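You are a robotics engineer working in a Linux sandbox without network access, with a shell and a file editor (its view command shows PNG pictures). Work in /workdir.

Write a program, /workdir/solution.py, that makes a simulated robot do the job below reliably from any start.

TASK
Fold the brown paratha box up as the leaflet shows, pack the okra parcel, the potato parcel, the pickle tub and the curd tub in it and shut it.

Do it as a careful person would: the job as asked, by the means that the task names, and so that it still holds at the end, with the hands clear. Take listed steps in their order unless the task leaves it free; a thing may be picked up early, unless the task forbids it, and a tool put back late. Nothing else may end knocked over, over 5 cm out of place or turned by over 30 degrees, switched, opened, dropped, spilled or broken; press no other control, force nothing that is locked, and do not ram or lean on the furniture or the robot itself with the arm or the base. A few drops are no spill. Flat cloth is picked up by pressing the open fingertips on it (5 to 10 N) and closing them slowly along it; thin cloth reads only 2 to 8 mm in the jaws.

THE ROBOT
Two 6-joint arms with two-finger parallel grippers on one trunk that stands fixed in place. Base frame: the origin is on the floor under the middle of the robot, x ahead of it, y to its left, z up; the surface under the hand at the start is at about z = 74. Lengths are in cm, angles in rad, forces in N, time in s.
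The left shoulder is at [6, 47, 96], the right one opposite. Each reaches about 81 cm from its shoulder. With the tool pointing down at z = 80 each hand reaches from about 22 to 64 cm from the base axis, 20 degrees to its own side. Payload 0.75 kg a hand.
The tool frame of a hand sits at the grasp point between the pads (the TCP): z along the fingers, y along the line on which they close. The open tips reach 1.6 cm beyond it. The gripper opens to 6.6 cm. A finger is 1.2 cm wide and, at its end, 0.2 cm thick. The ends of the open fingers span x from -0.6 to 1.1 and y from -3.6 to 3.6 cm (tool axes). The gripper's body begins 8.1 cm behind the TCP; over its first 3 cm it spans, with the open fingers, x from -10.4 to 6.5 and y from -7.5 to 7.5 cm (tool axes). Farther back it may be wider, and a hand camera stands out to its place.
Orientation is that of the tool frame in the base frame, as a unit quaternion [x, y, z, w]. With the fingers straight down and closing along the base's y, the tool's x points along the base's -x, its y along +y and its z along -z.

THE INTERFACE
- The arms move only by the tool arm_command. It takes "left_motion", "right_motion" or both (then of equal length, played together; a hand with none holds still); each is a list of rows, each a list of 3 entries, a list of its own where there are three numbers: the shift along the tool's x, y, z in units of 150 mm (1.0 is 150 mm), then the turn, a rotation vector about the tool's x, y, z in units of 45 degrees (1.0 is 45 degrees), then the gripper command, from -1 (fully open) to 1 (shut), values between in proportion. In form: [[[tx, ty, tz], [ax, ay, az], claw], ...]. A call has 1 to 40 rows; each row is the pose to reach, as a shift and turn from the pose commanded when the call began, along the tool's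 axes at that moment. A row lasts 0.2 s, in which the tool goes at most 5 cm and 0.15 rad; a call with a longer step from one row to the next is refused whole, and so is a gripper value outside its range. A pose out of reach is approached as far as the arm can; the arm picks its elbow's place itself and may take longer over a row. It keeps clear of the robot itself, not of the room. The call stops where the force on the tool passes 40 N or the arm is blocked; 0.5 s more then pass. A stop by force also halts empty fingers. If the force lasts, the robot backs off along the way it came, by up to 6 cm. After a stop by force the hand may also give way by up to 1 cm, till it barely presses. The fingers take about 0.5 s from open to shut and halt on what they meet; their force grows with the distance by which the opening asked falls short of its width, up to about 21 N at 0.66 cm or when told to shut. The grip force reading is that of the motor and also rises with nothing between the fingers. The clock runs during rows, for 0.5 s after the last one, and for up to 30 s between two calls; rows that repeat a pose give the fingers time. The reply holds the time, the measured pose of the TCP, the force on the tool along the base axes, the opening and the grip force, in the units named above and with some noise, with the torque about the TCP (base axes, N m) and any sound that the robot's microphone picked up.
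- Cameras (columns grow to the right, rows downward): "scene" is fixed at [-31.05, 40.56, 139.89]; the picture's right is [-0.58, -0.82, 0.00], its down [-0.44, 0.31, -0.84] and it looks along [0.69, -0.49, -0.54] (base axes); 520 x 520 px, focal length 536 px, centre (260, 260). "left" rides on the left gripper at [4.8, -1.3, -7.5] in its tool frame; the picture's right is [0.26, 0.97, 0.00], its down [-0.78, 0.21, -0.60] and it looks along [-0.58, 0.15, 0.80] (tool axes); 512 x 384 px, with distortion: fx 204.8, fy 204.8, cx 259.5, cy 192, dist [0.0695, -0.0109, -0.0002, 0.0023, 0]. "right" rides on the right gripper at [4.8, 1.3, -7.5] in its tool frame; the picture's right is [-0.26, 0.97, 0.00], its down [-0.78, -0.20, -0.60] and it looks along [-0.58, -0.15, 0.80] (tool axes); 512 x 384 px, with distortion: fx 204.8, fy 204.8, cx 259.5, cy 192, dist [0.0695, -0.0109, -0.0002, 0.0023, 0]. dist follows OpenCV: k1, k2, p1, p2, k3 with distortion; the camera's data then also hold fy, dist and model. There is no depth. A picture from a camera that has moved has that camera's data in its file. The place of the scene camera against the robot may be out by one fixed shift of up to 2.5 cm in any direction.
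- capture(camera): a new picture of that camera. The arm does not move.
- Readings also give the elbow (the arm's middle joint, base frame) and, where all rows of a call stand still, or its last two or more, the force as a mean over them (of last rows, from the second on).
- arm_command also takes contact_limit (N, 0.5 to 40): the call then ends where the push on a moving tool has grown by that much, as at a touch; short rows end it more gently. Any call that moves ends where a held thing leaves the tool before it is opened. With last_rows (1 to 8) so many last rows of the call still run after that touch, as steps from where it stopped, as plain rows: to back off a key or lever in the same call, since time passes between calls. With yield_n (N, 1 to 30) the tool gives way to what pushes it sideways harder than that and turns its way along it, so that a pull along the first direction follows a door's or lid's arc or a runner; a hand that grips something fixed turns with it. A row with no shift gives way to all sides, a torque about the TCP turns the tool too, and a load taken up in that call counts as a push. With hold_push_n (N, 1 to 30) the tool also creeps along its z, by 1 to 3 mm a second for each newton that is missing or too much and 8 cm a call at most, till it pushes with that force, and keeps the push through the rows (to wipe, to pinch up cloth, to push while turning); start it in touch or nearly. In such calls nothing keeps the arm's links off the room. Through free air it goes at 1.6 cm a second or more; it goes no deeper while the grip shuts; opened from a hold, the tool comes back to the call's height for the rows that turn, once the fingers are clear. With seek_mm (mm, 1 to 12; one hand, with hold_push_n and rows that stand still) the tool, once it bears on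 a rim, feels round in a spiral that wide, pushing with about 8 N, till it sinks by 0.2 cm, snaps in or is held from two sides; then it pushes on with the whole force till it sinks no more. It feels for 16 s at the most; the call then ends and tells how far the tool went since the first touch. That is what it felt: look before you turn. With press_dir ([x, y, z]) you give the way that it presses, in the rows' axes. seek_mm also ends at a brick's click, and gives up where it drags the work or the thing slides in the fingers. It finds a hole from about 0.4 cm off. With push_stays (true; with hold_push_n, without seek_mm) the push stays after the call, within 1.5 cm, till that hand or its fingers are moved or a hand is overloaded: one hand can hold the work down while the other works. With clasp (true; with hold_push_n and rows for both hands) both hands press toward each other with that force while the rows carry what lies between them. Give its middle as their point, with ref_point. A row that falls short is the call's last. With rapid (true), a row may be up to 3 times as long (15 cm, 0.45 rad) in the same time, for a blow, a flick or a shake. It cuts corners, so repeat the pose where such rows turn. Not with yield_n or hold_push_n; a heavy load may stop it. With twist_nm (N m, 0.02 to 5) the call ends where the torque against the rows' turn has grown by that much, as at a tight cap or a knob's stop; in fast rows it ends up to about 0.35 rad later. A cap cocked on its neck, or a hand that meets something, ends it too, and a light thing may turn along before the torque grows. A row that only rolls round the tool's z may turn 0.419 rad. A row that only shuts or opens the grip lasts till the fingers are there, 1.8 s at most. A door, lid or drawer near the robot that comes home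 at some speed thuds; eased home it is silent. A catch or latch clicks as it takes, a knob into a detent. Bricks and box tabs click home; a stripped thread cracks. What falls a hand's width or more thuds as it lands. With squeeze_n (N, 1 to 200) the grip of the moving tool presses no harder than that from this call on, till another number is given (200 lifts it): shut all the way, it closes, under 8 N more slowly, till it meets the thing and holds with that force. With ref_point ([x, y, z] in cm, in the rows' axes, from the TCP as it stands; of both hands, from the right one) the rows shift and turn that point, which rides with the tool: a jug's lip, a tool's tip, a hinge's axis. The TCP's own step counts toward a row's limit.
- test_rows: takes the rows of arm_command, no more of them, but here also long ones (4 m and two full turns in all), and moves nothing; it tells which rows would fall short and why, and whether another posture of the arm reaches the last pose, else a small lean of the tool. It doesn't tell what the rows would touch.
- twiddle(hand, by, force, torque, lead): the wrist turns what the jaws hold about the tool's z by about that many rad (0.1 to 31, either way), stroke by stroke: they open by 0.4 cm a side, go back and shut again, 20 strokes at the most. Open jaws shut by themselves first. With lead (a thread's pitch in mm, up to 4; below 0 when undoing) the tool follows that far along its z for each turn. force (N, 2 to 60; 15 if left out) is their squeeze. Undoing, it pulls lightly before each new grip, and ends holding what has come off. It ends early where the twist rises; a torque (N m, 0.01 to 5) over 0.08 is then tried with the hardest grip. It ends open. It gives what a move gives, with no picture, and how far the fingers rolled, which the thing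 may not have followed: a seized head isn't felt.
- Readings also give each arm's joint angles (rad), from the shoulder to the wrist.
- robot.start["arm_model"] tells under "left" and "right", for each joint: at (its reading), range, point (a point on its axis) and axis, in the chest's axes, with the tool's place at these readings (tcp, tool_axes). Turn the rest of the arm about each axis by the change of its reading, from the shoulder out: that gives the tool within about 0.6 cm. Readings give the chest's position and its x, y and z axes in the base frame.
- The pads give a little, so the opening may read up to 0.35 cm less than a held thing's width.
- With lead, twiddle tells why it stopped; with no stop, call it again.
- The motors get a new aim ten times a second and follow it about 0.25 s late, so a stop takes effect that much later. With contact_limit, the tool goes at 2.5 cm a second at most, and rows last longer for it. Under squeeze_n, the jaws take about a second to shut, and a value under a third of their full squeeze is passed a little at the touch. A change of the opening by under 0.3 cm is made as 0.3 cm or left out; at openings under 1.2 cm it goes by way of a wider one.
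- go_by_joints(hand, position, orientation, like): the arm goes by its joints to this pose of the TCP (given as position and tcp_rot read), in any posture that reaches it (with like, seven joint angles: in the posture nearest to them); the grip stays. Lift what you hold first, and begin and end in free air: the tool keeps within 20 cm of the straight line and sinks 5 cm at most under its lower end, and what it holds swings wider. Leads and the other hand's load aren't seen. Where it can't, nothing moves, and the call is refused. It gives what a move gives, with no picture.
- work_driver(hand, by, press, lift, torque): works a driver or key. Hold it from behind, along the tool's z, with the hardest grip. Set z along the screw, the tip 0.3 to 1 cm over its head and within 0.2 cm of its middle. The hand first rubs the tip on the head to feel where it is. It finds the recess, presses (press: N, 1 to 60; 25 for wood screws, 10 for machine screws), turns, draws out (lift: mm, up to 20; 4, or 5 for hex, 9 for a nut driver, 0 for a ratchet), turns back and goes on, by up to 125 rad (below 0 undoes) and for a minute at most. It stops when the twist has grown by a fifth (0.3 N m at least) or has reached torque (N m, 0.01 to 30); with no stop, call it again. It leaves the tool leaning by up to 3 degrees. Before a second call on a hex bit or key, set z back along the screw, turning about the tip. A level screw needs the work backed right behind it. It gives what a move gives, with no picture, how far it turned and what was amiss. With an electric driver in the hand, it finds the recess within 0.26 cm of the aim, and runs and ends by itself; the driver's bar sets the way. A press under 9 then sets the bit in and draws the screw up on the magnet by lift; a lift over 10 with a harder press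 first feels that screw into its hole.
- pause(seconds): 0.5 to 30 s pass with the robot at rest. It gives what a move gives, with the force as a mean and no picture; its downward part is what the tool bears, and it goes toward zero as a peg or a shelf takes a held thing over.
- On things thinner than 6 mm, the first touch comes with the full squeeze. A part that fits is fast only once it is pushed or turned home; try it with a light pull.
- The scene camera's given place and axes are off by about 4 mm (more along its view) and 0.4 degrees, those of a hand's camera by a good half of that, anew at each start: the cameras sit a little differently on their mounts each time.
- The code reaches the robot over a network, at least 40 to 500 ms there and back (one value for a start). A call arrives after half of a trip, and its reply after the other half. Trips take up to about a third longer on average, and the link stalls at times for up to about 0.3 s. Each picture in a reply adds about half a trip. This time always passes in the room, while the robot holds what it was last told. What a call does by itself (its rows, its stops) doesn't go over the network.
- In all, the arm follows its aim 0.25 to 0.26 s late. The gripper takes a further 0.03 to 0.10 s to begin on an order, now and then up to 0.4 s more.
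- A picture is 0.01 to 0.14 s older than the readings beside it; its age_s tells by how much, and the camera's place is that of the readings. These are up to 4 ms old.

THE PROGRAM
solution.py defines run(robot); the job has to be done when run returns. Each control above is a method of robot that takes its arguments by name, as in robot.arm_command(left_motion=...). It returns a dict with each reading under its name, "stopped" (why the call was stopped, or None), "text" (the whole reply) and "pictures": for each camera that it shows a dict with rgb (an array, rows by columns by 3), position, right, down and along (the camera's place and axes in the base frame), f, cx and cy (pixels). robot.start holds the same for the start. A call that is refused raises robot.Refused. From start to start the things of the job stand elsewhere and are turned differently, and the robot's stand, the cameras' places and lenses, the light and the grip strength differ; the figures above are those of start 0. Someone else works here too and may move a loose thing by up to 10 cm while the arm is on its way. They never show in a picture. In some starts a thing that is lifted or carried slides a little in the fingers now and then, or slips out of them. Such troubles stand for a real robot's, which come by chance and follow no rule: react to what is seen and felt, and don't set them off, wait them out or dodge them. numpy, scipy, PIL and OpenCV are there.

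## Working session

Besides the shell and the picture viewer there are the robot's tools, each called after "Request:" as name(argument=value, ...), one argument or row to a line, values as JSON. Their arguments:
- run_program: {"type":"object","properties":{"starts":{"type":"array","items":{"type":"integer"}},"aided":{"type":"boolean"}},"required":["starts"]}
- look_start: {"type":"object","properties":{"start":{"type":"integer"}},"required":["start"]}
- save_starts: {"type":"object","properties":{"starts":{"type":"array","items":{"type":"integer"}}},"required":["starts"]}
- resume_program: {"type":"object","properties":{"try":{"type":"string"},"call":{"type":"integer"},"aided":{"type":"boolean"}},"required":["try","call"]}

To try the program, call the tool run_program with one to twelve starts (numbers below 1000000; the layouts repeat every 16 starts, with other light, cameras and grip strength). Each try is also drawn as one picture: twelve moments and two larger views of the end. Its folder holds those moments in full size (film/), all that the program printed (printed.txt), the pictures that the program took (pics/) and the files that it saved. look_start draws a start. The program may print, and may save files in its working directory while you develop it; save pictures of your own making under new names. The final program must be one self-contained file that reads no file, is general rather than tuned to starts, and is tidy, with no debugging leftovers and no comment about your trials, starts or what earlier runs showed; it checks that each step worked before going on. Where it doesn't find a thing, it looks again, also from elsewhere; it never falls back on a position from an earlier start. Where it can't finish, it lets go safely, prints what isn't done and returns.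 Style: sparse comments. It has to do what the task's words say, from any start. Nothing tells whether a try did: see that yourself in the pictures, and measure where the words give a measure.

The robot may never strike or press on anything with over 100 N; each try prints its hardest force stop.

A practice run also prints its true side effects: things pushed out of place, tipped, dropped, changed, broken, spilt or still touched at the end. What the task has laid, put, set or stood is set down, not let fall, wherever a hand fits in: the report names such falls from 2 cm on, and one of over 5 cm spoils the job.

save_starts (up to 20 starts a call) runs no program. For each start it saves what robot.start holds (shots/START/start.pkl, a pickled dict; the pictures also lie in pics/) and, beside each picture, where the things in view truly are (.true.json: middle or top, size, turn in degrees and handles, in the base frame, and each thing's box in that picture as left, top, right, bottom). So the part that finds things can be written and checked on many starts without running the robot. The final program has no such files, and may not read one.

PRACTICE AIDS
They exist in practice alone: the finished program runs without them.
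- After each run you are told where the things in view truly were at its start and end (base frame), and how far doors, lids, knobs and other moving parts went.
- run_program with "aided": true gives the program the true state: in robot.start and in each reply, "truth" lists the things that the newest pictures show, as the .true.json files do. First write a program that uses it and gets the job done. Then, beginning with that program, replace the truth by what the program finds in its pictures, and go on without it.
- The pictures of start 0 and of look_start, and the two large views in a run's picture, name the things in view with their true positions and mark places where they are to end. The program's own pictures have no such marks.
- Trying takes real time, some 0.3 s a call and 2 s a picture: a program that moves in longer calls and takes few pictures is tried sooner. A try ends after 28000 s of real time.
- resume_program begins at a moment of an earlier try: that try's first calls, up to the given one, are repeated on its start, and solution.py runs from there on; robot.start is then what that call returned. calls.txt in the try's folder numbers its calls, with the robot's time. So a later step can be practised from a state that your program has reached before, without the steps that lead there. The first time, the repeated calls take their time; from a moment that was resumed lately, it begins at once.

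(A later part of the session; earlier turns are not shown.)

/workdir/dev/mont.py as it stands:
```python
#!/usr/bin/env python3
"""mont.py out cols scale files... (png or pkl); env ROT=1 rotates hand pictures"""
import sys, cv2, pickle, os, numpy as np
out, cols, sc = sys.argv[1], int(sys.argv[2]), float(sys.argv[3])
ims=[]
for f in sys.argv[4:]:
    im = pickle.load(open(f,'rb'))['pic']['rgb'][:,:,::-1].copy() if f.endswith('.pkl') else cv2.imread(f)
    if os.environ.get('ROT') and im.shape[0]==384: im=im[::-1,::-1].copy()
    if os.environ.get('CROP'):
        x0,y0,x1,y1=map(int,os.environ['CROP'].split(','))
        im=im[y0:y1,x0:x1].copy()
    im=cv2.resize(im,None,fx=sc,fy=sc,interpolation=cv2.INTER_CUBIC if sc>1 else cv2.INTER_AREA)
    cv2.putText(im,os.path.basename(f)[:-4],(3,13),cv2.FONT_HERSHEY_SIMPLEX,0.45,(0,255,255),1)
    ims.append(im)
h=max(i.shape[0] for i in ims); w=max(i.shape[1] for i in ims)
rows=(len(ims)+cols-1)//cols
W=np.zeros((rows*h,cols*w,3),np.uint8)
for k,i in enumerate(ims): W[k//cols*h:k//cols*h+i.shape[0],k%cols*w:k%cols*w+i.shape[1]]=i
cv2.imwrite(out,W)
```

```bash
cd /workdir; ls runs/034_start1/*.pkl runs/038_start1/*.pkl runs/040_start1/*.pkl | tr '\n' ' '; python3 - <<'EOF'
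import pickle,json,glob,numpy as np
for i in range(16):
    s=pickle.load(open(f'/workdir/shots/{i}/start.pkl','rb'))
    T={}
    for f in glob.glob(f'/workdir/shots/{i}/pics/*.true.json'):
        for t in json.load(open(f))['things']: T[t['name']]=t
    p=s['pictures']
    print(i,T['brown paratha box']['centre'][2],np.round(p['scene']['position']),round(p['scene']['f']),round(p['right']['f'],1),round(p['left']['f'],1),np.round(s['chest position'],1),T['order tray']['centre'][:2],T['order tray']['yaw'],T['order tray']['size'][:2])
EOF
ROT=1 python3 dev/mont.py v/m.png 3 0.85 runs/034_start1/p1[0-4]*.pkl runs/035_start1/p157.pkl runs/035_start1/p203.pkl runs/038_start1/p320.pkl
```

```text
runs/034_start1/p057.pkl runs/034_start1/p058.pkl runs/034_start1/p068.pkl runs/034_start1/p080.pkl runs/034_start1/p093.pkl runs/034_start1/p110.pkl runs/034_start1/p124.pkl runs/034_start1/p144.pkl runs/034_start1/p145.pkl runs/034_start1/trace.pkl runs/038_start1/p299.pkl runs/038_start1/p320.pkl runs/038_start1/p332.pkl runs/038_start1/p347.pkl runs/038_start1/p348.pkl runs/038_start1/trace.pkl runs/040_start1/p347.pkl runs/040_start1/p361.pkl runs/040_start1/p372.pkl runs/040_start1/p392.pkl runs/040_start1/p395.pkl runs/040_start1/p396.pkl runs/040_start1/trace.pkl 0 74.1 [-31.  41. 140.] 536 204.8 204.8 [-0. -0. 96.] [46.1, 19.8] -123.0 [15.0, 25.0]
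1 74.1 [-24.  26. 146.] 544 204.8 204.8 [ 0.  0. 96.] [40.3, 8.3] 134.0 [15.0, 25.0]
2 74.1 [ -9.  27. 150.] 616 204.8 204.8 [-0. -0. 96.] [38.9, 3.9] 100.0 [15.0, 25.0]
3 74.1 [  8. -77. 165.] 535 204.8 204.8 [-0. -0. 96.] [38.1, 7.3] 25.0 [15.0, 25.0]
4 74.1 [ 13. -80. 151.] 475 204.8 204.8 [-0.  0. 96.] [58.4, 12.2] 149.0 [15.0, 25.0]
5 74.1 [ -5.  24. 153.] 589 204.8 204.8 [-0.  0. 96.] [52.2, 8.6] 137.0 [15.0, 25.0]
6 74.1 [  6.  44. 160.] 699 204.8 204.8 [-0.  0. 96.] [45.5, 25.0] -137.0 [15.0, 25.0]
7 74.1 [ -2. -75. 154.] 526 204.8 204.8 [-0.  0. 96.] [45.2, 10.5] 180.0 [15.0, 25.0]
8 74.1 [ 14. -79. 140.] 486 204.8 204.8 [-0. -0. 96.] [51.7, 18.7] 147.0 [15.0, 25.0]
9 74.1 [-20.  36. 137.] 514 204.8 204.8 [-0.  0. 96.] [45.6, 9.0] 111.0 [15.0, 25.0]
10 74.1 [ -3. -84. 147.] 533 204.8 204.8 [ 0.  0. 96.] [45.5, 11.6] -101.0 [15.0, 25.0]Traceback (most recent call last):
  File "<stdin>", line 8, in <module>
KeyError: 'order tray'
```

View /workdir/v/m.png

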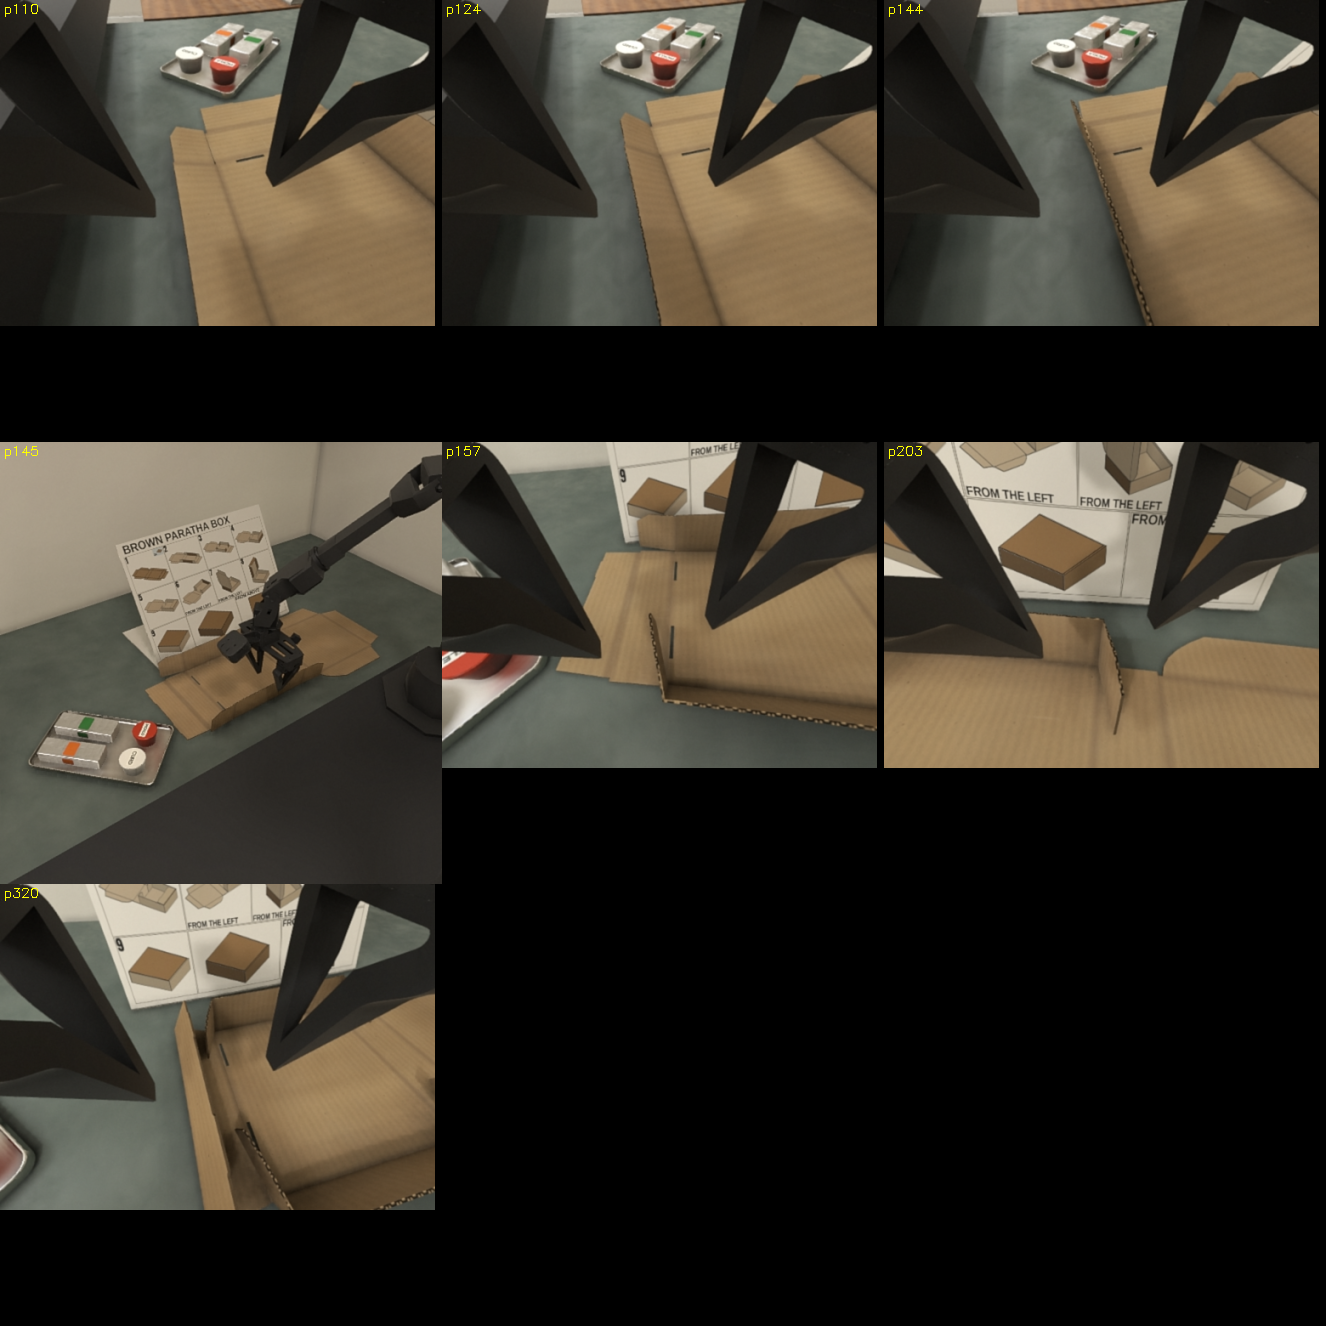

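```bash
cd /workdir; wc -l dev/*.py; cat dev/kin.py
```

```text
   93 dev/base0.py
  103 dev/bundle.py
   16 dev/cal1.py
   21 dev/cal2.py
   21 dev/cal3.py
   26 dev/crease.py
  108 dev/dbg.py
   25 dev/e1.py
   57 dev/e10.py
   19 dev/e11.py
   12 dev/e12.py
   24 dev/e13.py
    9 dev/e14.py
   19 dev/e15.py
    8 dev/e16.py
   13 dev/e17.py
    6 dev/e18.py
   10 dev/e19.py
   22 dev/e2.py
   19 dev/e20.py
   20 dev/e3.py
   43 dev/e4.py
   47 dev/e5.py
   62 dev/e6.py
   43 dev/e7.py
   55 dev/e8.py
   19 dev/e9.py
   25 dev/fing.py
  151 dev/fold.py
   17 dev/fr.py
   22 dev/fr2.py
   39 dev/geo.py
  138 dev/kin.py
   19 dev/mont.py
  123 dev/rig.py
   19 dev/t1.py
   45 dev/t2.py
   18 dev/t3.py
    9 dev/t4.py
   22 dev/top.py
   21 dev/top2.py
 1588 total
import math

import cv2
import numpy as np
from scipy.ndimage import gaussian_filter1d, map_coordinates
from scipy.optimize import least_squares
from scipy.spatial.transform import Rotation

HANDS = ("left", "right")
UP = np.array([0.0, 0.0, 1.0])
TABLE = 74.0
TIP = 1.6
FULL_GAP = 6.6


def vec(*v):
    return np.array(v, float)


def unit(v):
    v = np.asarray(v, float)
    return v / np.linalg.norm(v)


def rot(v):
    return cv2.Rodrigues(np.asarray(v, float).reshape(3, 1))[0]


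def rotvec(R):
    return Rotation.from_matrix(R).as_rotvec()


def rot_z(a):
    c, s = math.cos(a), math.sin(a)
    return np.array([[c, -s, 0], [s, c, 0], [0, 0, 1.0]])


def rot_y(a):
    c, s = math.cos(a), math.sin(a)
    return np.array([[c, 0, s], [0, 1.0, 0], [-s, 0, c]])


def wrap(a):
    return (a + math.pi) % (2 * math.pi) - math.pi


def axes(z, y):
    """Tool orientation with the fingers along z, closing as nearly as possible along y."""
    z = unit(z)
    y = unit(np.asarray(y, float) - z * np.dot(y, z))
    return np.column_stack([np.cross(y, z), y, z])


DOWN = axes(-UP, (0, 1, 0))


class Arm:
    """Kinematics of one arm; `error` holds joint offsets, base turn and shift, camera turn and shift."""

    USED = [0, 1, 3, 4, 5, 6]
    STIFFNESS = np.array([7000.0, 24000.0, 20000.0, 12000.0, 16000.0, 3000.0])

    def __init__(self, hand, start):
        model = start["arm_model"][hand]
        points = np.array(model["point"])
        self.sign = -1.0 if hand == "left" else 1.0
        self.shoulder = points[1] + np.round(start["chest position"], 1)
        self.upper = np.linalg.norm(points[3] - points[1])
        self.fore = np.linalg.norm(points[5] - points[3])
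        self.hand = np.linalg.norm(np.array(model["tcp"]) - points[5])
        elbow = points[3] - points[1]
        heading = self.sign * model["at"][0]
        reach = elbow[0] * math.cos(heading) + elbow[1] * math.sin(heading)
        self.crank = math.atan2(reach, elbow[2]) - model["at"][1]
        self.range = np.array(model["range"])[self.USED]
        self.error = np.zeros(18)

    def links(self, q):
        turn = rot_z(self.sign * q[0])
        elbow = self.shoulder + turn @ rot_y(q[1] + self.crank)[:, 2] * self.upper
        fore = turn @ rot_y(q[1] + q[2])
        wrist = elbow + fore[:, 2] * self.fore
        R = fore @ rot_z(self.sign * q[3]) @ rot_y(q[4]) @ rot_z(self.sign * q[5])
        return elbow, wrist, wrist + R[:, 2] * self.hand, R

    def forward(self, q):
        return self.links(q)[2:]

    def inverse(self, p, R, near=None):
        """Joint angles with the elbow up, and how far the pose lies beyond the reach."""
        d = p - R[:, 2] * self.hand - self.shoulder
        heading, flat, far = math.atan2(d[1], d[0]), math.hypot(d[0], d[1]), np.linalg.norm(d)
        beyond = far - (self.upper + self.fore)
        far = min(far, self.upper + self.fore - 1e-6)
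        slope = math.atan2(flat, d[2])
        inner = [math.acos(np.clip((a * a + far * far - b * b) / (2 * a * far), -1, 1))
                 for a, b in ((self.upper, self.fore), (self.fore, self.upper))]
        lift, fore = slope - inner[0] - self.crank, slope + inner[1]
        W = (rot_z(heading) @ rot_y(fore)).T @ R
        roll, bend = math.atan2(W[1, 2], W[0, 2]), math.acos(np.clip(W[2, 2], -1, 1))
        spin = math.atan2(W[2, 1], -W[2, 0])
        q = vec(self.sign * heading, lift, fore - lift, self.sign * roll, bend, self.sign * spin)
        if near is not None:
            flipped = np.r_[q[:3], q[3] + math.pi, -bend, q[5] + math.pi]
            options = [near + wrap(o - near) for o in (q, flipped)]
            q = min(options, key=lambda o: np.abs(o - near).sum())
        return q, beyond

    def give(self, q, force, at):
        """How far the soft joints must be driven past q to push with this force at a point of the tool."""
        p, R = self.forward(q)
        moved = [self.forward(q + d) for d in 1e-5 * np.eye(6)]
        return np.array([force @ (p1 - p + (R1 - R) @ at) for p1, R1 in moved]) / 1e-5 / self.STIFFNESS

    def true_pose(self, q, error=None):
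        e = self.error if error is None else error
        p, R = self.forward(q + e[:6])
        base = rot(e[6:9])
        return self.shoulder + base @ (p - self.shoulder) + e[9:12], base @ R

    def joints_for(self, p, R, near=None):
        e = self.error
        base = rot(e[6:9])
        q, beyond = self.inverse(self.shoulder + base.T @ (p - e[9:12] - self.shoulder), base.T @ R,
                                 None if near is None else near + e[:6])
        return q - e[:6], beyond

    def corrected(self, q, p, R, error=None):
        """The true place of a frame on the gripper that reads as (p, R) at joint angles q."""
        p0, R0 = self.forward(q)
        p1, R1 = self.true_pose(q, error)
        return p1 + R1 @ R0.T @ (p - p0), R1 @ R0.T @ R

    def camera(self, q, p, R, error=None):
        e = self.error if error is None else error
        p, R = self.corrected(q, p, R, e)
        return p + R @ e[15:18], R @ rot(e[12:15])
```

```bash
cd /workdir; cat dev/rig.py dev/crease.py dev/fold.py dev/dbg.py
```

```text
class Trouble(Exception):
    """A step of the job did not work."""


class Rig:
    """Moves the hands along paths given as true poses in the base frame."""

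    FRICTION = np.array([0.004, 0.010, 0.009, 0.006, 0.009, 0.007])
    LEVER = np.array([45.0, 45.0, 35.0, 15.0, 25.0, 8.0])

    def __init__(self, robot):
        self.robot = robot
        self.reading = robot.start
        self.arms = {h: Arm(h, robot.start) for h in HANDS}
        self.aim = {h: self.read_pose(h) for h in HANDS}
        self.opening = {h: self.gap(h) for h in HANDS}
        self.lead = {h: np.zeros(6) for h in HANDS}
        self.load = {h: np.zeros(6) for h in HANDS}
        self.sag = {h: np.zeros(6) for h in HANDS}

    def joints(self, hand):
        return np.array(self.reading[hand + "_joint angles"])[Arm.USED]

    def read_pose(self, hand):
        return np.array(self.reading[hand + "_position"]), self.arms[hand].forward(self.joints(hand))[1]

    def pose(self, hand):
        return self.arms[hand].corrected(self.joints(hand), *self.read_pose(hand))

    def gap(self, hand):
        return self.reading[hand + "_finger_gap"]

    def force(self, hand):
        return np.array(self.reading[hand + "_ft_force"])

    def aim_joints(self, hand):
        commanded = self.arms[hand].inverse(*self.aim[hand], self.joints(hand))[0]
        return commanded - self.lead[hand] - self.load[hand] - self.sag[hand]

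    def goal(self, hand):
        return self.arms[hand].true_pose(self.aim_joints(hand))

    def look(self, camera):
        picture = dict(self.robot.capture(camera=camera)["pictures"][camera])
        picture["camera"] = camera
        if camera in HANDS:
            picture["joints"], picture["gap"] = self.joints(camera), self.gap(camera)
        return picture

    def rows(self, hand, ways, step, turn, push=None, at=(0.4, 0, 1.55)):
        """Joint angles, openings and loads, row by row, through (position, orientation[, opening]) waypoints."""
        arm, q, gap = self.arms[hand], self.aim_joints(hand), self.opening[hand]
        p, R = self.goal(hand)
        load = self.load[hand]
        out = []
        for way in ways:
            p1, R1 = np.asarray(way[0], float), way[1]
            gap1 = way[2] if len(way) > 2 else gap
            w = rotvec(R.T @ R1)
            n = max(1, math.ceil(max(np.linalg.norm(p1 - p) / step, np.linalg.norm(w) / turn) - 1e-6))
            for k in range(1, n + 1):
                q = arm.joints_for(p + (p1 - p) * k / n, R @ rot(w * k / n), q)[0]
                wanted = np.zeros(6) if push is None else arm.give(q, push, np.asarray(at, float))
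                load = load + (wanted - load) / (n - k + 1 if way is ways[0] else 1)
                out.append((q, gap + (gap1 - gap) * k / n, load))
            p, R, gap = p1, R1, gap1
        return out

    def play(self, rows, shift=None, **options):
        n = max(len(r) for r in rows.values())
        for first in range(0, n, 40):
            motions, ends = {}, {}
            for hand, mine in rows.items():
                p0, R0 = self.aim[hand]
                last = self.aim_joints(hand)
                if shift:
                    self.sag[hand], self.lead[hand] = self.sag[hand] + shift[0], shift[1]
                motions[hand + "_motion"] = []
                for k in range(first, min(n, first + 40)):
                    q, gap, self.load[hand] = mine[min(k, len(mine) - 1)]
                    self.lead[hand] = np.clip(self.lead[hand] + 2 * (q - last), -self.FRICTION, self.FRICTION)
                    last = q
                    p, R = ends[hand] = self.arms[hand].forward(q + self.load[hand] + self.lead[hand] + self.sag[hand])
                    claw = 1.0 if gap <= 0 else float(np.clip((3.3 - gap) / 3.39, -1, 1))
                    motions[hand + "_motion"].append([(R0.T @ (p - p0) / 15).tolist(),
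                                                      (rotvec(R0.T @ R) * 4 / math.pi).tolist(), claw])
                    self.opening[hand] = gap
            self.reading = self.robot.arm_command(**motions, **options)
            self.aim.update(ends)
            self.note(rows)
            short = [h for h in rows if self.reading["stopped"] or h + " hand out of reach" in self.reading["text"]]
            for hand in short:
                self.aim[hand] = self.read_pose(hand)
                self.lead[hand], self.load[hand], self.sag[hand] = np.zeros((3, 6))
            if short:
                return False
        return True

    def note(self, rows):
        pass

    def move(self, hand, *ways, step=3.5, turn=0.09, push=None, at=(0.4, 0, 1.55), **options):
        return self.play({hand: self.rows(hand, ways, step, turn, push, at)}, **options)

    def grip(self, hand, gap, **options):
        return self.play({hand: [(self.aim_joints(hand), gap, self.load[hand])] * 3}, **options)

    def go(self, hand, *ways, within=0.15, **options):
        """A move through free air that works off what friction and sag leave between the hand and its target."""
        if not self.move(hand, *ways, **options):
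            return False
        target = self.aim_joints(hand)
        for _ in range(3):
            lack = target - self.joints(hand)
            p, R = self.pose(hand)
            if np.linalg.norm(p - ways[-1][0]) + 8 * np.linalg.norm(rotvec(R.T @ ways[-1][1])) < 2 * within:
                break
            lack = np.clip(lack, -0.03, 0.03) * (np.abs(lack) > 0.4 * within / self.LEVER)
            turned = lack * self.lead[hand] < 0
            lead = np.where(turned, 0.5 * np.sign(lack) * self.FRICTION, self.lead[hand])
            self.play({hand: [(target, self.opening[hand], self.load[hand])]}, shift=(lack, lead))
        return True


class Crease:
    """Hand poses at a crease through `point`; `out` points along the flat flap. One fingertip is inside, one outside."""

    def __init__(self, rig, hand, point, out, side):
        self.rig, self.hand, self.point, self.out, self.side = rig, hand, point, out, side

    def turn(self, lean):
        return rot(np.cross(self.out, UP) * math.radians(lean)) @ axes(-UP, -self.side * self.out)

    def offset(self, finger, gap):
        return vec(0.4, -finger * self.side * gap / 2, 1.55)

    def pose(self, finger, along, height, lean, gap, ask=None):
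        """The inner (-1) or outer (1) fingertip, or their middle (0), at this place."""
        R = self.turn(lean)
        return self.point + along * self.out + height * UP - R @ self.offset(finger, gap), R, gap if ask is None else ask

    def tip(self, finger):
        p, R = self.rig.pose(self.hand)
        d = p + R @ self.offset(finger, self.rig.gap(self.hand)) - self.point
        return d @ self.out, d[2]

    def lean(self):
        return math.degrees(math.asin(self.rig.pose(self.hand)[1][:, 2] @ self.out))


def flap_edge(width, angle):
    """The outer lower edge of a raised flap: how far out from its crease and how high."""
    a = math.radians(angle)
    return vec(width * math.cos(a) + 0.1 * math.sin(a), width * math.sin(a) - 0.1 * math.cos(a) + 0.1)


class Folder:
    """Folds flaps with one hand: one fingertip holds the card down, the other finger moves the flap."""

    LEAN = 48

    def __init__(self, rig, hand):
        self.rig, self.hand = rig, hand
        self.trim = np.zeros(3)

    def bear(self, k, ways, want, gain=0.5, **options):
        """Follows waypoints while the inner fingertip presses; the push is trimmed towards the wanted force."""
        rig = self.rig
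        done = rig.move(self.hand, *ways, step=1.0, turn=0.06, push=want + self.trim,
                        at=k.offset(-1, rig.gap(self.hand)), **options)
        if done:
            self.trim = self.trim + gain * np.clip(want + rig.force(self.hand), -8, 8)
        k.note()
        return done

    def stroke(self, k, width, rest, peak, overhang=0.0, rim=0.0):
        rig, hand = self.rig, self.hand
        out, depth = flap_edge(width, rest)
        gap = min(FULL_GAP, out + 3.2)
        lean = -2.2 if depth < 0.9 else 0
        if depth + rim < 1.5:
            rig.go(hand, k.pose(1, out + 0.3, depth + 2.5, lean, gap), k.pose(1, out + 0.3, 0.45, lean, gap), within=0.08, squeeze_n=200)
            inside = gap - out - 0.3
        else:
            far = out + overhang
            rig.go(hand, k.pose(1, far + 0.9, depth + rim + 2.5, lean, gap), k.pose(1, far + 0.9, 0.8, lean, gap), squeeze_n=200)
            rig.go(hand, k.pose(1, far - 0.2, 0.6, lean, gap), step=0.45)
            k.point = k.point + (k.tip(1)[0] - far - 0.05) * k.out
            inside = rig.gap(hand) - far
        k.note()
        self.trim = np.zeros(3)
        for force in (4, 12):
            self.bear(k, [k.pose(-1, -inside, 0.17, lean, rig.gap(hand), gap)] * 2, -force * UP, gain=0)
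        if lean < 0:
            floor = k.tip(1)[1]
            while lean < 1.5 and k.tip(1)[1] < floor + 0.012:
                floor, lean = min(floor, k.tip(1)[1]), lean + 0.25
                self.bear(k, [k.pose(-1, -inside, 0.17, lean, rig.gap(hand), gap)], -16 * UP, gain=0)
        if depth < 1.5:
            self.bear(k, [k.pose(-1, -inside, 0.17, lean, inside + out, inside + out - 0.6)] * 3, -18 * UP, gain=0, squeeze_n=9)
            k.point = k.point + (k.tip(1)[0] - out + 0.05) * k.out
        inside, depth = -k.tip(-1)[0], depth - k.tip(1)[1]
        gentle = inside < 2.0
        if gentle:
            peak = min(peak, 40 + 25 * inside)
        ways = []
        for angle in np.arange(rest + 3, peak + 1, 3.0):
            reach = flap_edge(width, angle) + (inside, -0.17)
            span, slope = np.linalg.norm(reach), math.degrees(math.atan2(reach[1], reach[0]))
            lean = max(slope - math.degrees(math.asin(min(1, depth / span))), angle - 80, 0)
            if lean > self.LEAN and angle - self.LEAN < 42:
                break
            lean = min(lean, self.LEAN)
            gap = span * math.cos(math.radians(slope - lean))
            if angle > 90 + lean:
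                gap = (inside * math.sin(math.radians(angle)) + 0.17) / math.sin(math.radians(angle - lean))
            ways.append(k.pose(-1, -inside, 0.17, lean, gap, gap - (0.8 if gentle else 0.35)))
            reached = angle
        log("stroke", rest, "inside %.1f" % inside, "to", reached)
        for i in range(0, len(ways), 4):
            if not self.bear(k, ways[i:i + 4], -26 * UP - 4 * k.out, squeeze_n=10 if rest < 3 else 12 if gentle else 200):
                break
        along, lean = k.tip(-1)[0], k.lean()
        back = max(0, min(lean, 0.61 * (reached - 16) - 80))
        rig.move(hand, k.pose(-1, along, 0.3, lean, rig.gap(hand)), k.pose(-1, along, 0.5, lean, FULL_GAP), step=0.35, squeeze_n=200)
        return rig.move(hand, k.pose(-1, along, 1.0, back, FULL_GAP), k.pose(-1, along + 0.3, 8 + 0.6 * rim, 0, FULL_GAP))

    def ear(self, corner, outward, forward, side, peak=135):
        """Turns the ear at this corner in: one fingertip stands inside the corner, the other sweeps round it."""
        rig, hand = self.rig, self.hand

        def pose(anchor, finger, height, lean=4):
            span = np.subtract(finger, anchor)
            k = Crease(rig, hand, corner + anchor[0] * outward + anchor[1] * forward, unit(span[0] * outward + span[1] * forward), side)
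            return k, k.pose(-1, 0, height, lean, min(FULL_GAP, np.linalg.norm(span)))

        anchor = vec(-2.3, -2.6)
        rig.go(hand, pose((-1.9, -2.9), (2.7, 1.8), 7)[1], pose((-1.9, -2.9), (2.7, 1.8), 1.0)[1], squeeze_n=200)
        k, way = pose(anchor, (1.6, 2.7), 0.17)
        self.trim = np.zeros(3)
        self.bear(k, [pose(anchor, (1.6, 2.7), 0.6)[1], way], -4 * UP, gain=0)
        self.bear(k, [way] * 2, -14 * UP, gain=0)
        steps = []
        for angle in np.arange(0, peak + 1, 15):
            a = math.radians(angle)
            radius = 3.0 + 0.6 * angle / peak
            clear = 0.75 * max(0, 1 - angle / 110)
            steps.append(pose(anchor, radius * vec(-math.sin(a), math.cos(a)) + (0.1 + clear) * vec(math.cos(a), math.sin(a)), 0.17))
        for i in range(0, len(steps), 2):
            self.bear(steps[i][0], [s[1] for s in steps[i:i + 2]], -18 * UP)
        k, way = pose(anchor, (-1.2, 3.5), 0.17)
        self.bear(k, [way], -6 * UP, gain=0)
        return rig.move(hand, pose(anchor, (-1.2, 3.5), 1)[1], pose(anchor, (-1.2, 3.5), 8)[1])

    def drag(self, k, rest, shift, turn, about):
        """Takes a raised wall by its faces and slides the card: turned about a point, then shifted."""
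        rig, hand = self.rig, self.hand
        middle = 0.5 * flap_edge(5.2, rest)[0]
        rig.go(hand, k.pose(0, middle, 7, 0, 5), k.pose(0, middle, 1.5, 0, 5), squeeze_n=200)
        rig.move(hand, k.pose(0, 0, 1.5, 0, 0.3, 0), step=0.4)
        rig.grip(hand, 0)
        p, R = k.pose(0, 0, 1.5, 0, 0.3)[:2]
        ways = [(about + rot_z(turn * s) @ (p - about) + shift * s, rot_z(turn * s) @ R) for s in np.linspace(0, 1, 5)[1:]]
        rig.go(hand, *ways, step=2.0, turn=0.06)
        p, R = ways[-1]
        rig.grip(hand, 5)
        return rig.move(hand, (p + 6.5 * UP, R))

    def roll(self, k, wall, inner):
        """Takes the leaning front wall and the edge of its inner wall between the fingers and rolls both home."""
        rig, hand = self.rig, self.hand

        def pose(angle, lean, depth, gap, ask=None, clear=0.0, back=0.0):
            a, l = math.radians(angle), math.radians(lean)
            corner = 5.7 * vec(math.cos(a), math.sin(a)) + 0.1 * vec(math.sin(a), 1 - math.cos(a))
            tip = corner + depth * vec(math.sin(l), -math.cos(l)) + clear * vec(math.cos(l), math.sin(l))
            return k.pose(1, tip[0] - back, tip[1], lean, gap, ask)

        first = -52
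        rig.go(hand, k.pose(0, 5, 12, -25, FULL_GAP), pose(wall, first, -3, FULL_GAP, clear=0.8), pose(wall, first, 1.0, FULL_GAP, clear=0.8), squeeze_n=200)
        k.note()
        rig.move(hand, pose(wall, first, 1.0, 5.2, 4.6, clear=0.0), step=0.4, squeeze_n=14)
        rig.grip(hand, 4.3)
        k.note()
        for lean in np.linspace(first, 5, 6)[1:]:
            angle = wall + (86 - wall) * (lean - first) / (5 - first)
            rig.move(hand, pose(angle, lean, 1.0, rig.gap(hand), 4.2), turn=0.06)
            k.note()
        for s in np.linspace(0, 1, 7)[1:]:
            gap = 5.1 * math.cos(math.asin(3.8 * s / 5.1)) - 0.3
            rig.move(hand, pose(86 + 4 * s, 5 - 5 * s, 1.0 + 3.8 * s, gap, gap - 0.6, back=s), step=0.4, push=-8 * UP)
            k.note()
        if rig.gap(hand) > 4:
            return False
        for gap in (2.4, 1.6, 0.7):
            rig.move(hand, pose(90, 0, 4.8, gap, gap - 0.7, back=1), step=0.2, squeeze_n=200, push=-4 * UP)
            k.note()
        rig.grip(hand, 0)
        k.note()

import pickle, os
np.set_printoptions(precision=2, suppress=True, linewidth=200)
_log = open("log.txt", "w", buffering=1)
def log(*a):
    print(*a, file=_log)
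_STD = ("stops so far", "time", "left_", "right_", "left j", "right j", "chest")
class DRig(Rig):
    calls = 0
    def __init__(self, robot):
        self.truth = {}
        self.trace = []
        outer = self
        class Spy:
            start = robot.start
            Refused = robot.Refused
            def __getattr__(s, name):
                def call(**kw):
                    r = getattr(robot, name)(**kw)
                    outer.calls += 1
                    for t in r.get("truth") or []:
                        outer.truth[t["name"].replace("brown paratha box ", "")] = dict(t, call=outer.calls)
                    return r
                return call
        for t in robot.start.get("truth") or []:
            self.truth[t["name"].replace("brown paratha box ", "")] = dict(t, call=0)
        super().__init__(Spy())
    def note(self, rows):
        extra = [l for l in self.reading["text"].split("\n") if not l.startswith(_STD)]
        for h in rows:
            p, R = self.pose(h); g, G = self.goal(h)
            log(self.calls, "t%.1f" % self.reading["time"], h[0], len(rows[h]), "at", p, "err", p - g, np.degrees(rotvec(R @ G.T)).round(1), "F", self.force(h), "gap", self.gap(h), self.reading[h + "_finger_force"], *extra, self.brief())
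            self.trace.append(dict(call=self.calls, hand=h, cmd=self.aim_joints(h) + self.lead[h] + self.load[h] + self.sag[h], sags=dict(self.sag), loads=dict(self.load), lead=self.lead[h].copy(), q=self.joints(h), force=self.force(h), torque=np.array(self.reading[h + "_torque"]), aim=dict(self.aim), leads=dict(self.lead), opening=dict(self.opening)))
        pickle.dump(self.trace, open("trace.pkl", "wb"))
    def look(self, camera, tag=None):
        pic = super().look(camera)
        pickle.dump(dict(pic=pic, truth=self.truth, error={h: a.error for h, a in self.arms.items()}, reading={k: v for k, v in self.reading.items() if k != "pictures"}), open("p%03d%s.pkl" % (self.calls, "_" + tag if tag else ""), "wb"))
        return pic
    def state(self, camera="scene", tag=None):
        self.look(camera, tag)
        b = self.truth["brown paratha box"]
        log(self.calls, "STATE", tag or "", b["centre"], b["yaw"], b["tilt"], {k: t["now"] for k, t in self.truth.items() if "now" in t and abs(t["now"]) > 0.4 and t["call"] == self.calls})
    def brief(self):
        b = self.truth.get("brown paratha box")
        if not b: return ""
        short = lambda k: "".join(w[0] for w in k.split())
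        return "| %s %s %s " % (b["centre"], b["yaw"], b["tilt"]) + " ".join("%s=%.0f" % (short(k), t["now"]) for k, t in sorted(self.truth.items()) if "now" in t and abs(t["now"]) > 0.9 and t["call"] == self.calls)
    def box(self):
        b = self.truth["brown paratha box"]
        return vec(*b["centre"][:2], TABLE), rot_z(math.radians(b["yaw"] + 180))
ERR1 = np.array([-0.03369, 0.01484, -0.00323, 0.11615, 0.01104, -0.08275, 0.0067, -0.0124, -0.00135, 0.23045, -0.63069, -0.01793, -0.00051, 0.0024, 0.00157, -0.02795, -0.09702, 0.36958])
def resumed(robot, run, start=1):
    """A DRig that carries on where that run's trace stood at this time."""
    s0 = pickle.load(open("/workdir/shots/%d/start.pkl" % (start % 16), "rb"))
    log("resume keys", [k for k in robot.start if k not in s0], [k for k in s0 if k not in robot.start])
    class Shim:
        start = dict(s0, **robot.start)
        Refused = robot.Refused
        def __getattr__(s, n): return getattr(robot, n)
    r = DRig(Shim())
    trace = pickle.load(open("/workdir/runs/%s/trace.pkl" % run, "rb"))
    e = min(trace, key=lambda e: np.abs(e["q"] - r.joints(e["hand"])).sum() - 1e-5 * e["call"])
    r.aim, r.lead, r.load, r.opening, r.calls = e["aim"], e["leads"], e["loads"], e["opening"], e["call"]
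    r.sag = e["sags"]
    r.trace = [t for t in trace if t["call"] <= e["call"]]
    log("resumed at", e["call"])
    return r
def _crease_note(k):
    r = k.rig; c, B = r.box()
    off = (k.point - (c + B @ k.local)) @ k.out
    log("T", r.calls, vec(*k.tip(-1)) + (off, 0), vec(*k.tip(1)) + (off, 0), "lean %.1f" % k.lean(), "gap", r.gap(k.hand), r.reading[k.hand + "_finger_force"], "flap", r.truth.get(k.name, {}).get("now"), r.force(k.hand), "off %.2f" % off, r.truth["brown paratha box"]["yaw"])
Crease.note = _crease_note
def crease(r, name, local, out, side, h="right", look=True):
    if look: r.state(look if isinstance(look, str) else "scene")
    c, B = r.box()
    k = Crease(r, h, c + B @ vec(*local), B @ vec(*out), side); k.name, k.local = name, vec(*local)
    return k
Crease.name = None; Crease.local = None
def _crease_note(k):
    r = k.rig; c, B = r.box()
    off = (k.point - (c + B @ k.local)) @ k.out if k.local is not None else 0
    log("T", r.calls, vec(*k.tip(-1)) + (off, 0), vec(*k.tip(1)) + (off, 0), "L%.0f" % k.lean(), "g", r.gap(k.hand), r.reading[k.hand + "_finger_force"], "flap", r.truth.get(k.name or r.watch, {}).get("now"), r.force(k.hand), "M%.0f" % (100 * np.cross(k.out, UP) @ r.reading[k.hand + "_torque"]), "off %.1f" % off, r.truth["brown paratha box"]["yaw"], r.truth["brown paratha box"]["tilt"] or "")
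Crease.note = _crease_note
DRig.watch = None
def now(r, name):
    return r.truth.get(name, {}).get("now", 0)
def place(r, F, x, y, yaw, name="left side", local=(9.6, 2, 0), out=(1, 0, 0), side=1):
    k = crease(r, name, local, out, side); c, B = r.box()
    turn = wrap(math.radians(yaw) - math.atan2(B[1, 0], B[0, 0]))
    if np.linalg.norm(vec(x, y) - c[:2]) + 15 * abs(turn) > 1:
        F.drag(k, now(r, name), vec(x - c[0], y - c[1], 0), turn, c)
def fold(r, F, name, local, out, side, width, peak, enough, rest=None, look="scene"):
    for i in range(6):
        k = crease(r, name, local, out, side, look=look)
        a = rest() if rest else now(r, name)
        if a > enough or (i > 1 and a < 2): break
        F.stroke(k, width, a, peak)
def ear(r, F, sx, sy, side, **o):
    r.watch = "%s %s ear" % ("left" if sx > 0 else "right", "front" if sy > 0 else "back")
    c, B = r.box()
    F.ear(c + B @ vec(9.6 * sx, 9.7 * sy, 0), B[:, 0] * sx, B[:, 1] * sy, side, **o)
    r.state("right")

def front_note(k):
    r = k.rig; b = r.truth["brown paratha box"]; c, B = r.box()
    off = (k.point - (c + B @ k.local)) @ k.out
    extra = [l for l in r.reading["text"].split("\n") if not l.startswith(_STD)]
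    log("T", r.calls, vec(*k.tip(-1)) + (off, 0), vec(*k.tip(1)) + (off, 0), "L%.0f" % k.lean(), "g", r.gap(k.hand), r.reading[k.hand + "_finger_force"], "a,t,b", [round(now(r, n)) for n in ("front wall", "wall top", "inner wall")], "ears", [round(now(r, n)) for n in ("left front ear", "right front ear", "left side", "right side")], r.force(k.hand).round().astype(int), "off %.1f" % off, b["yaw"], b["tilt"] or "", *extra)
```

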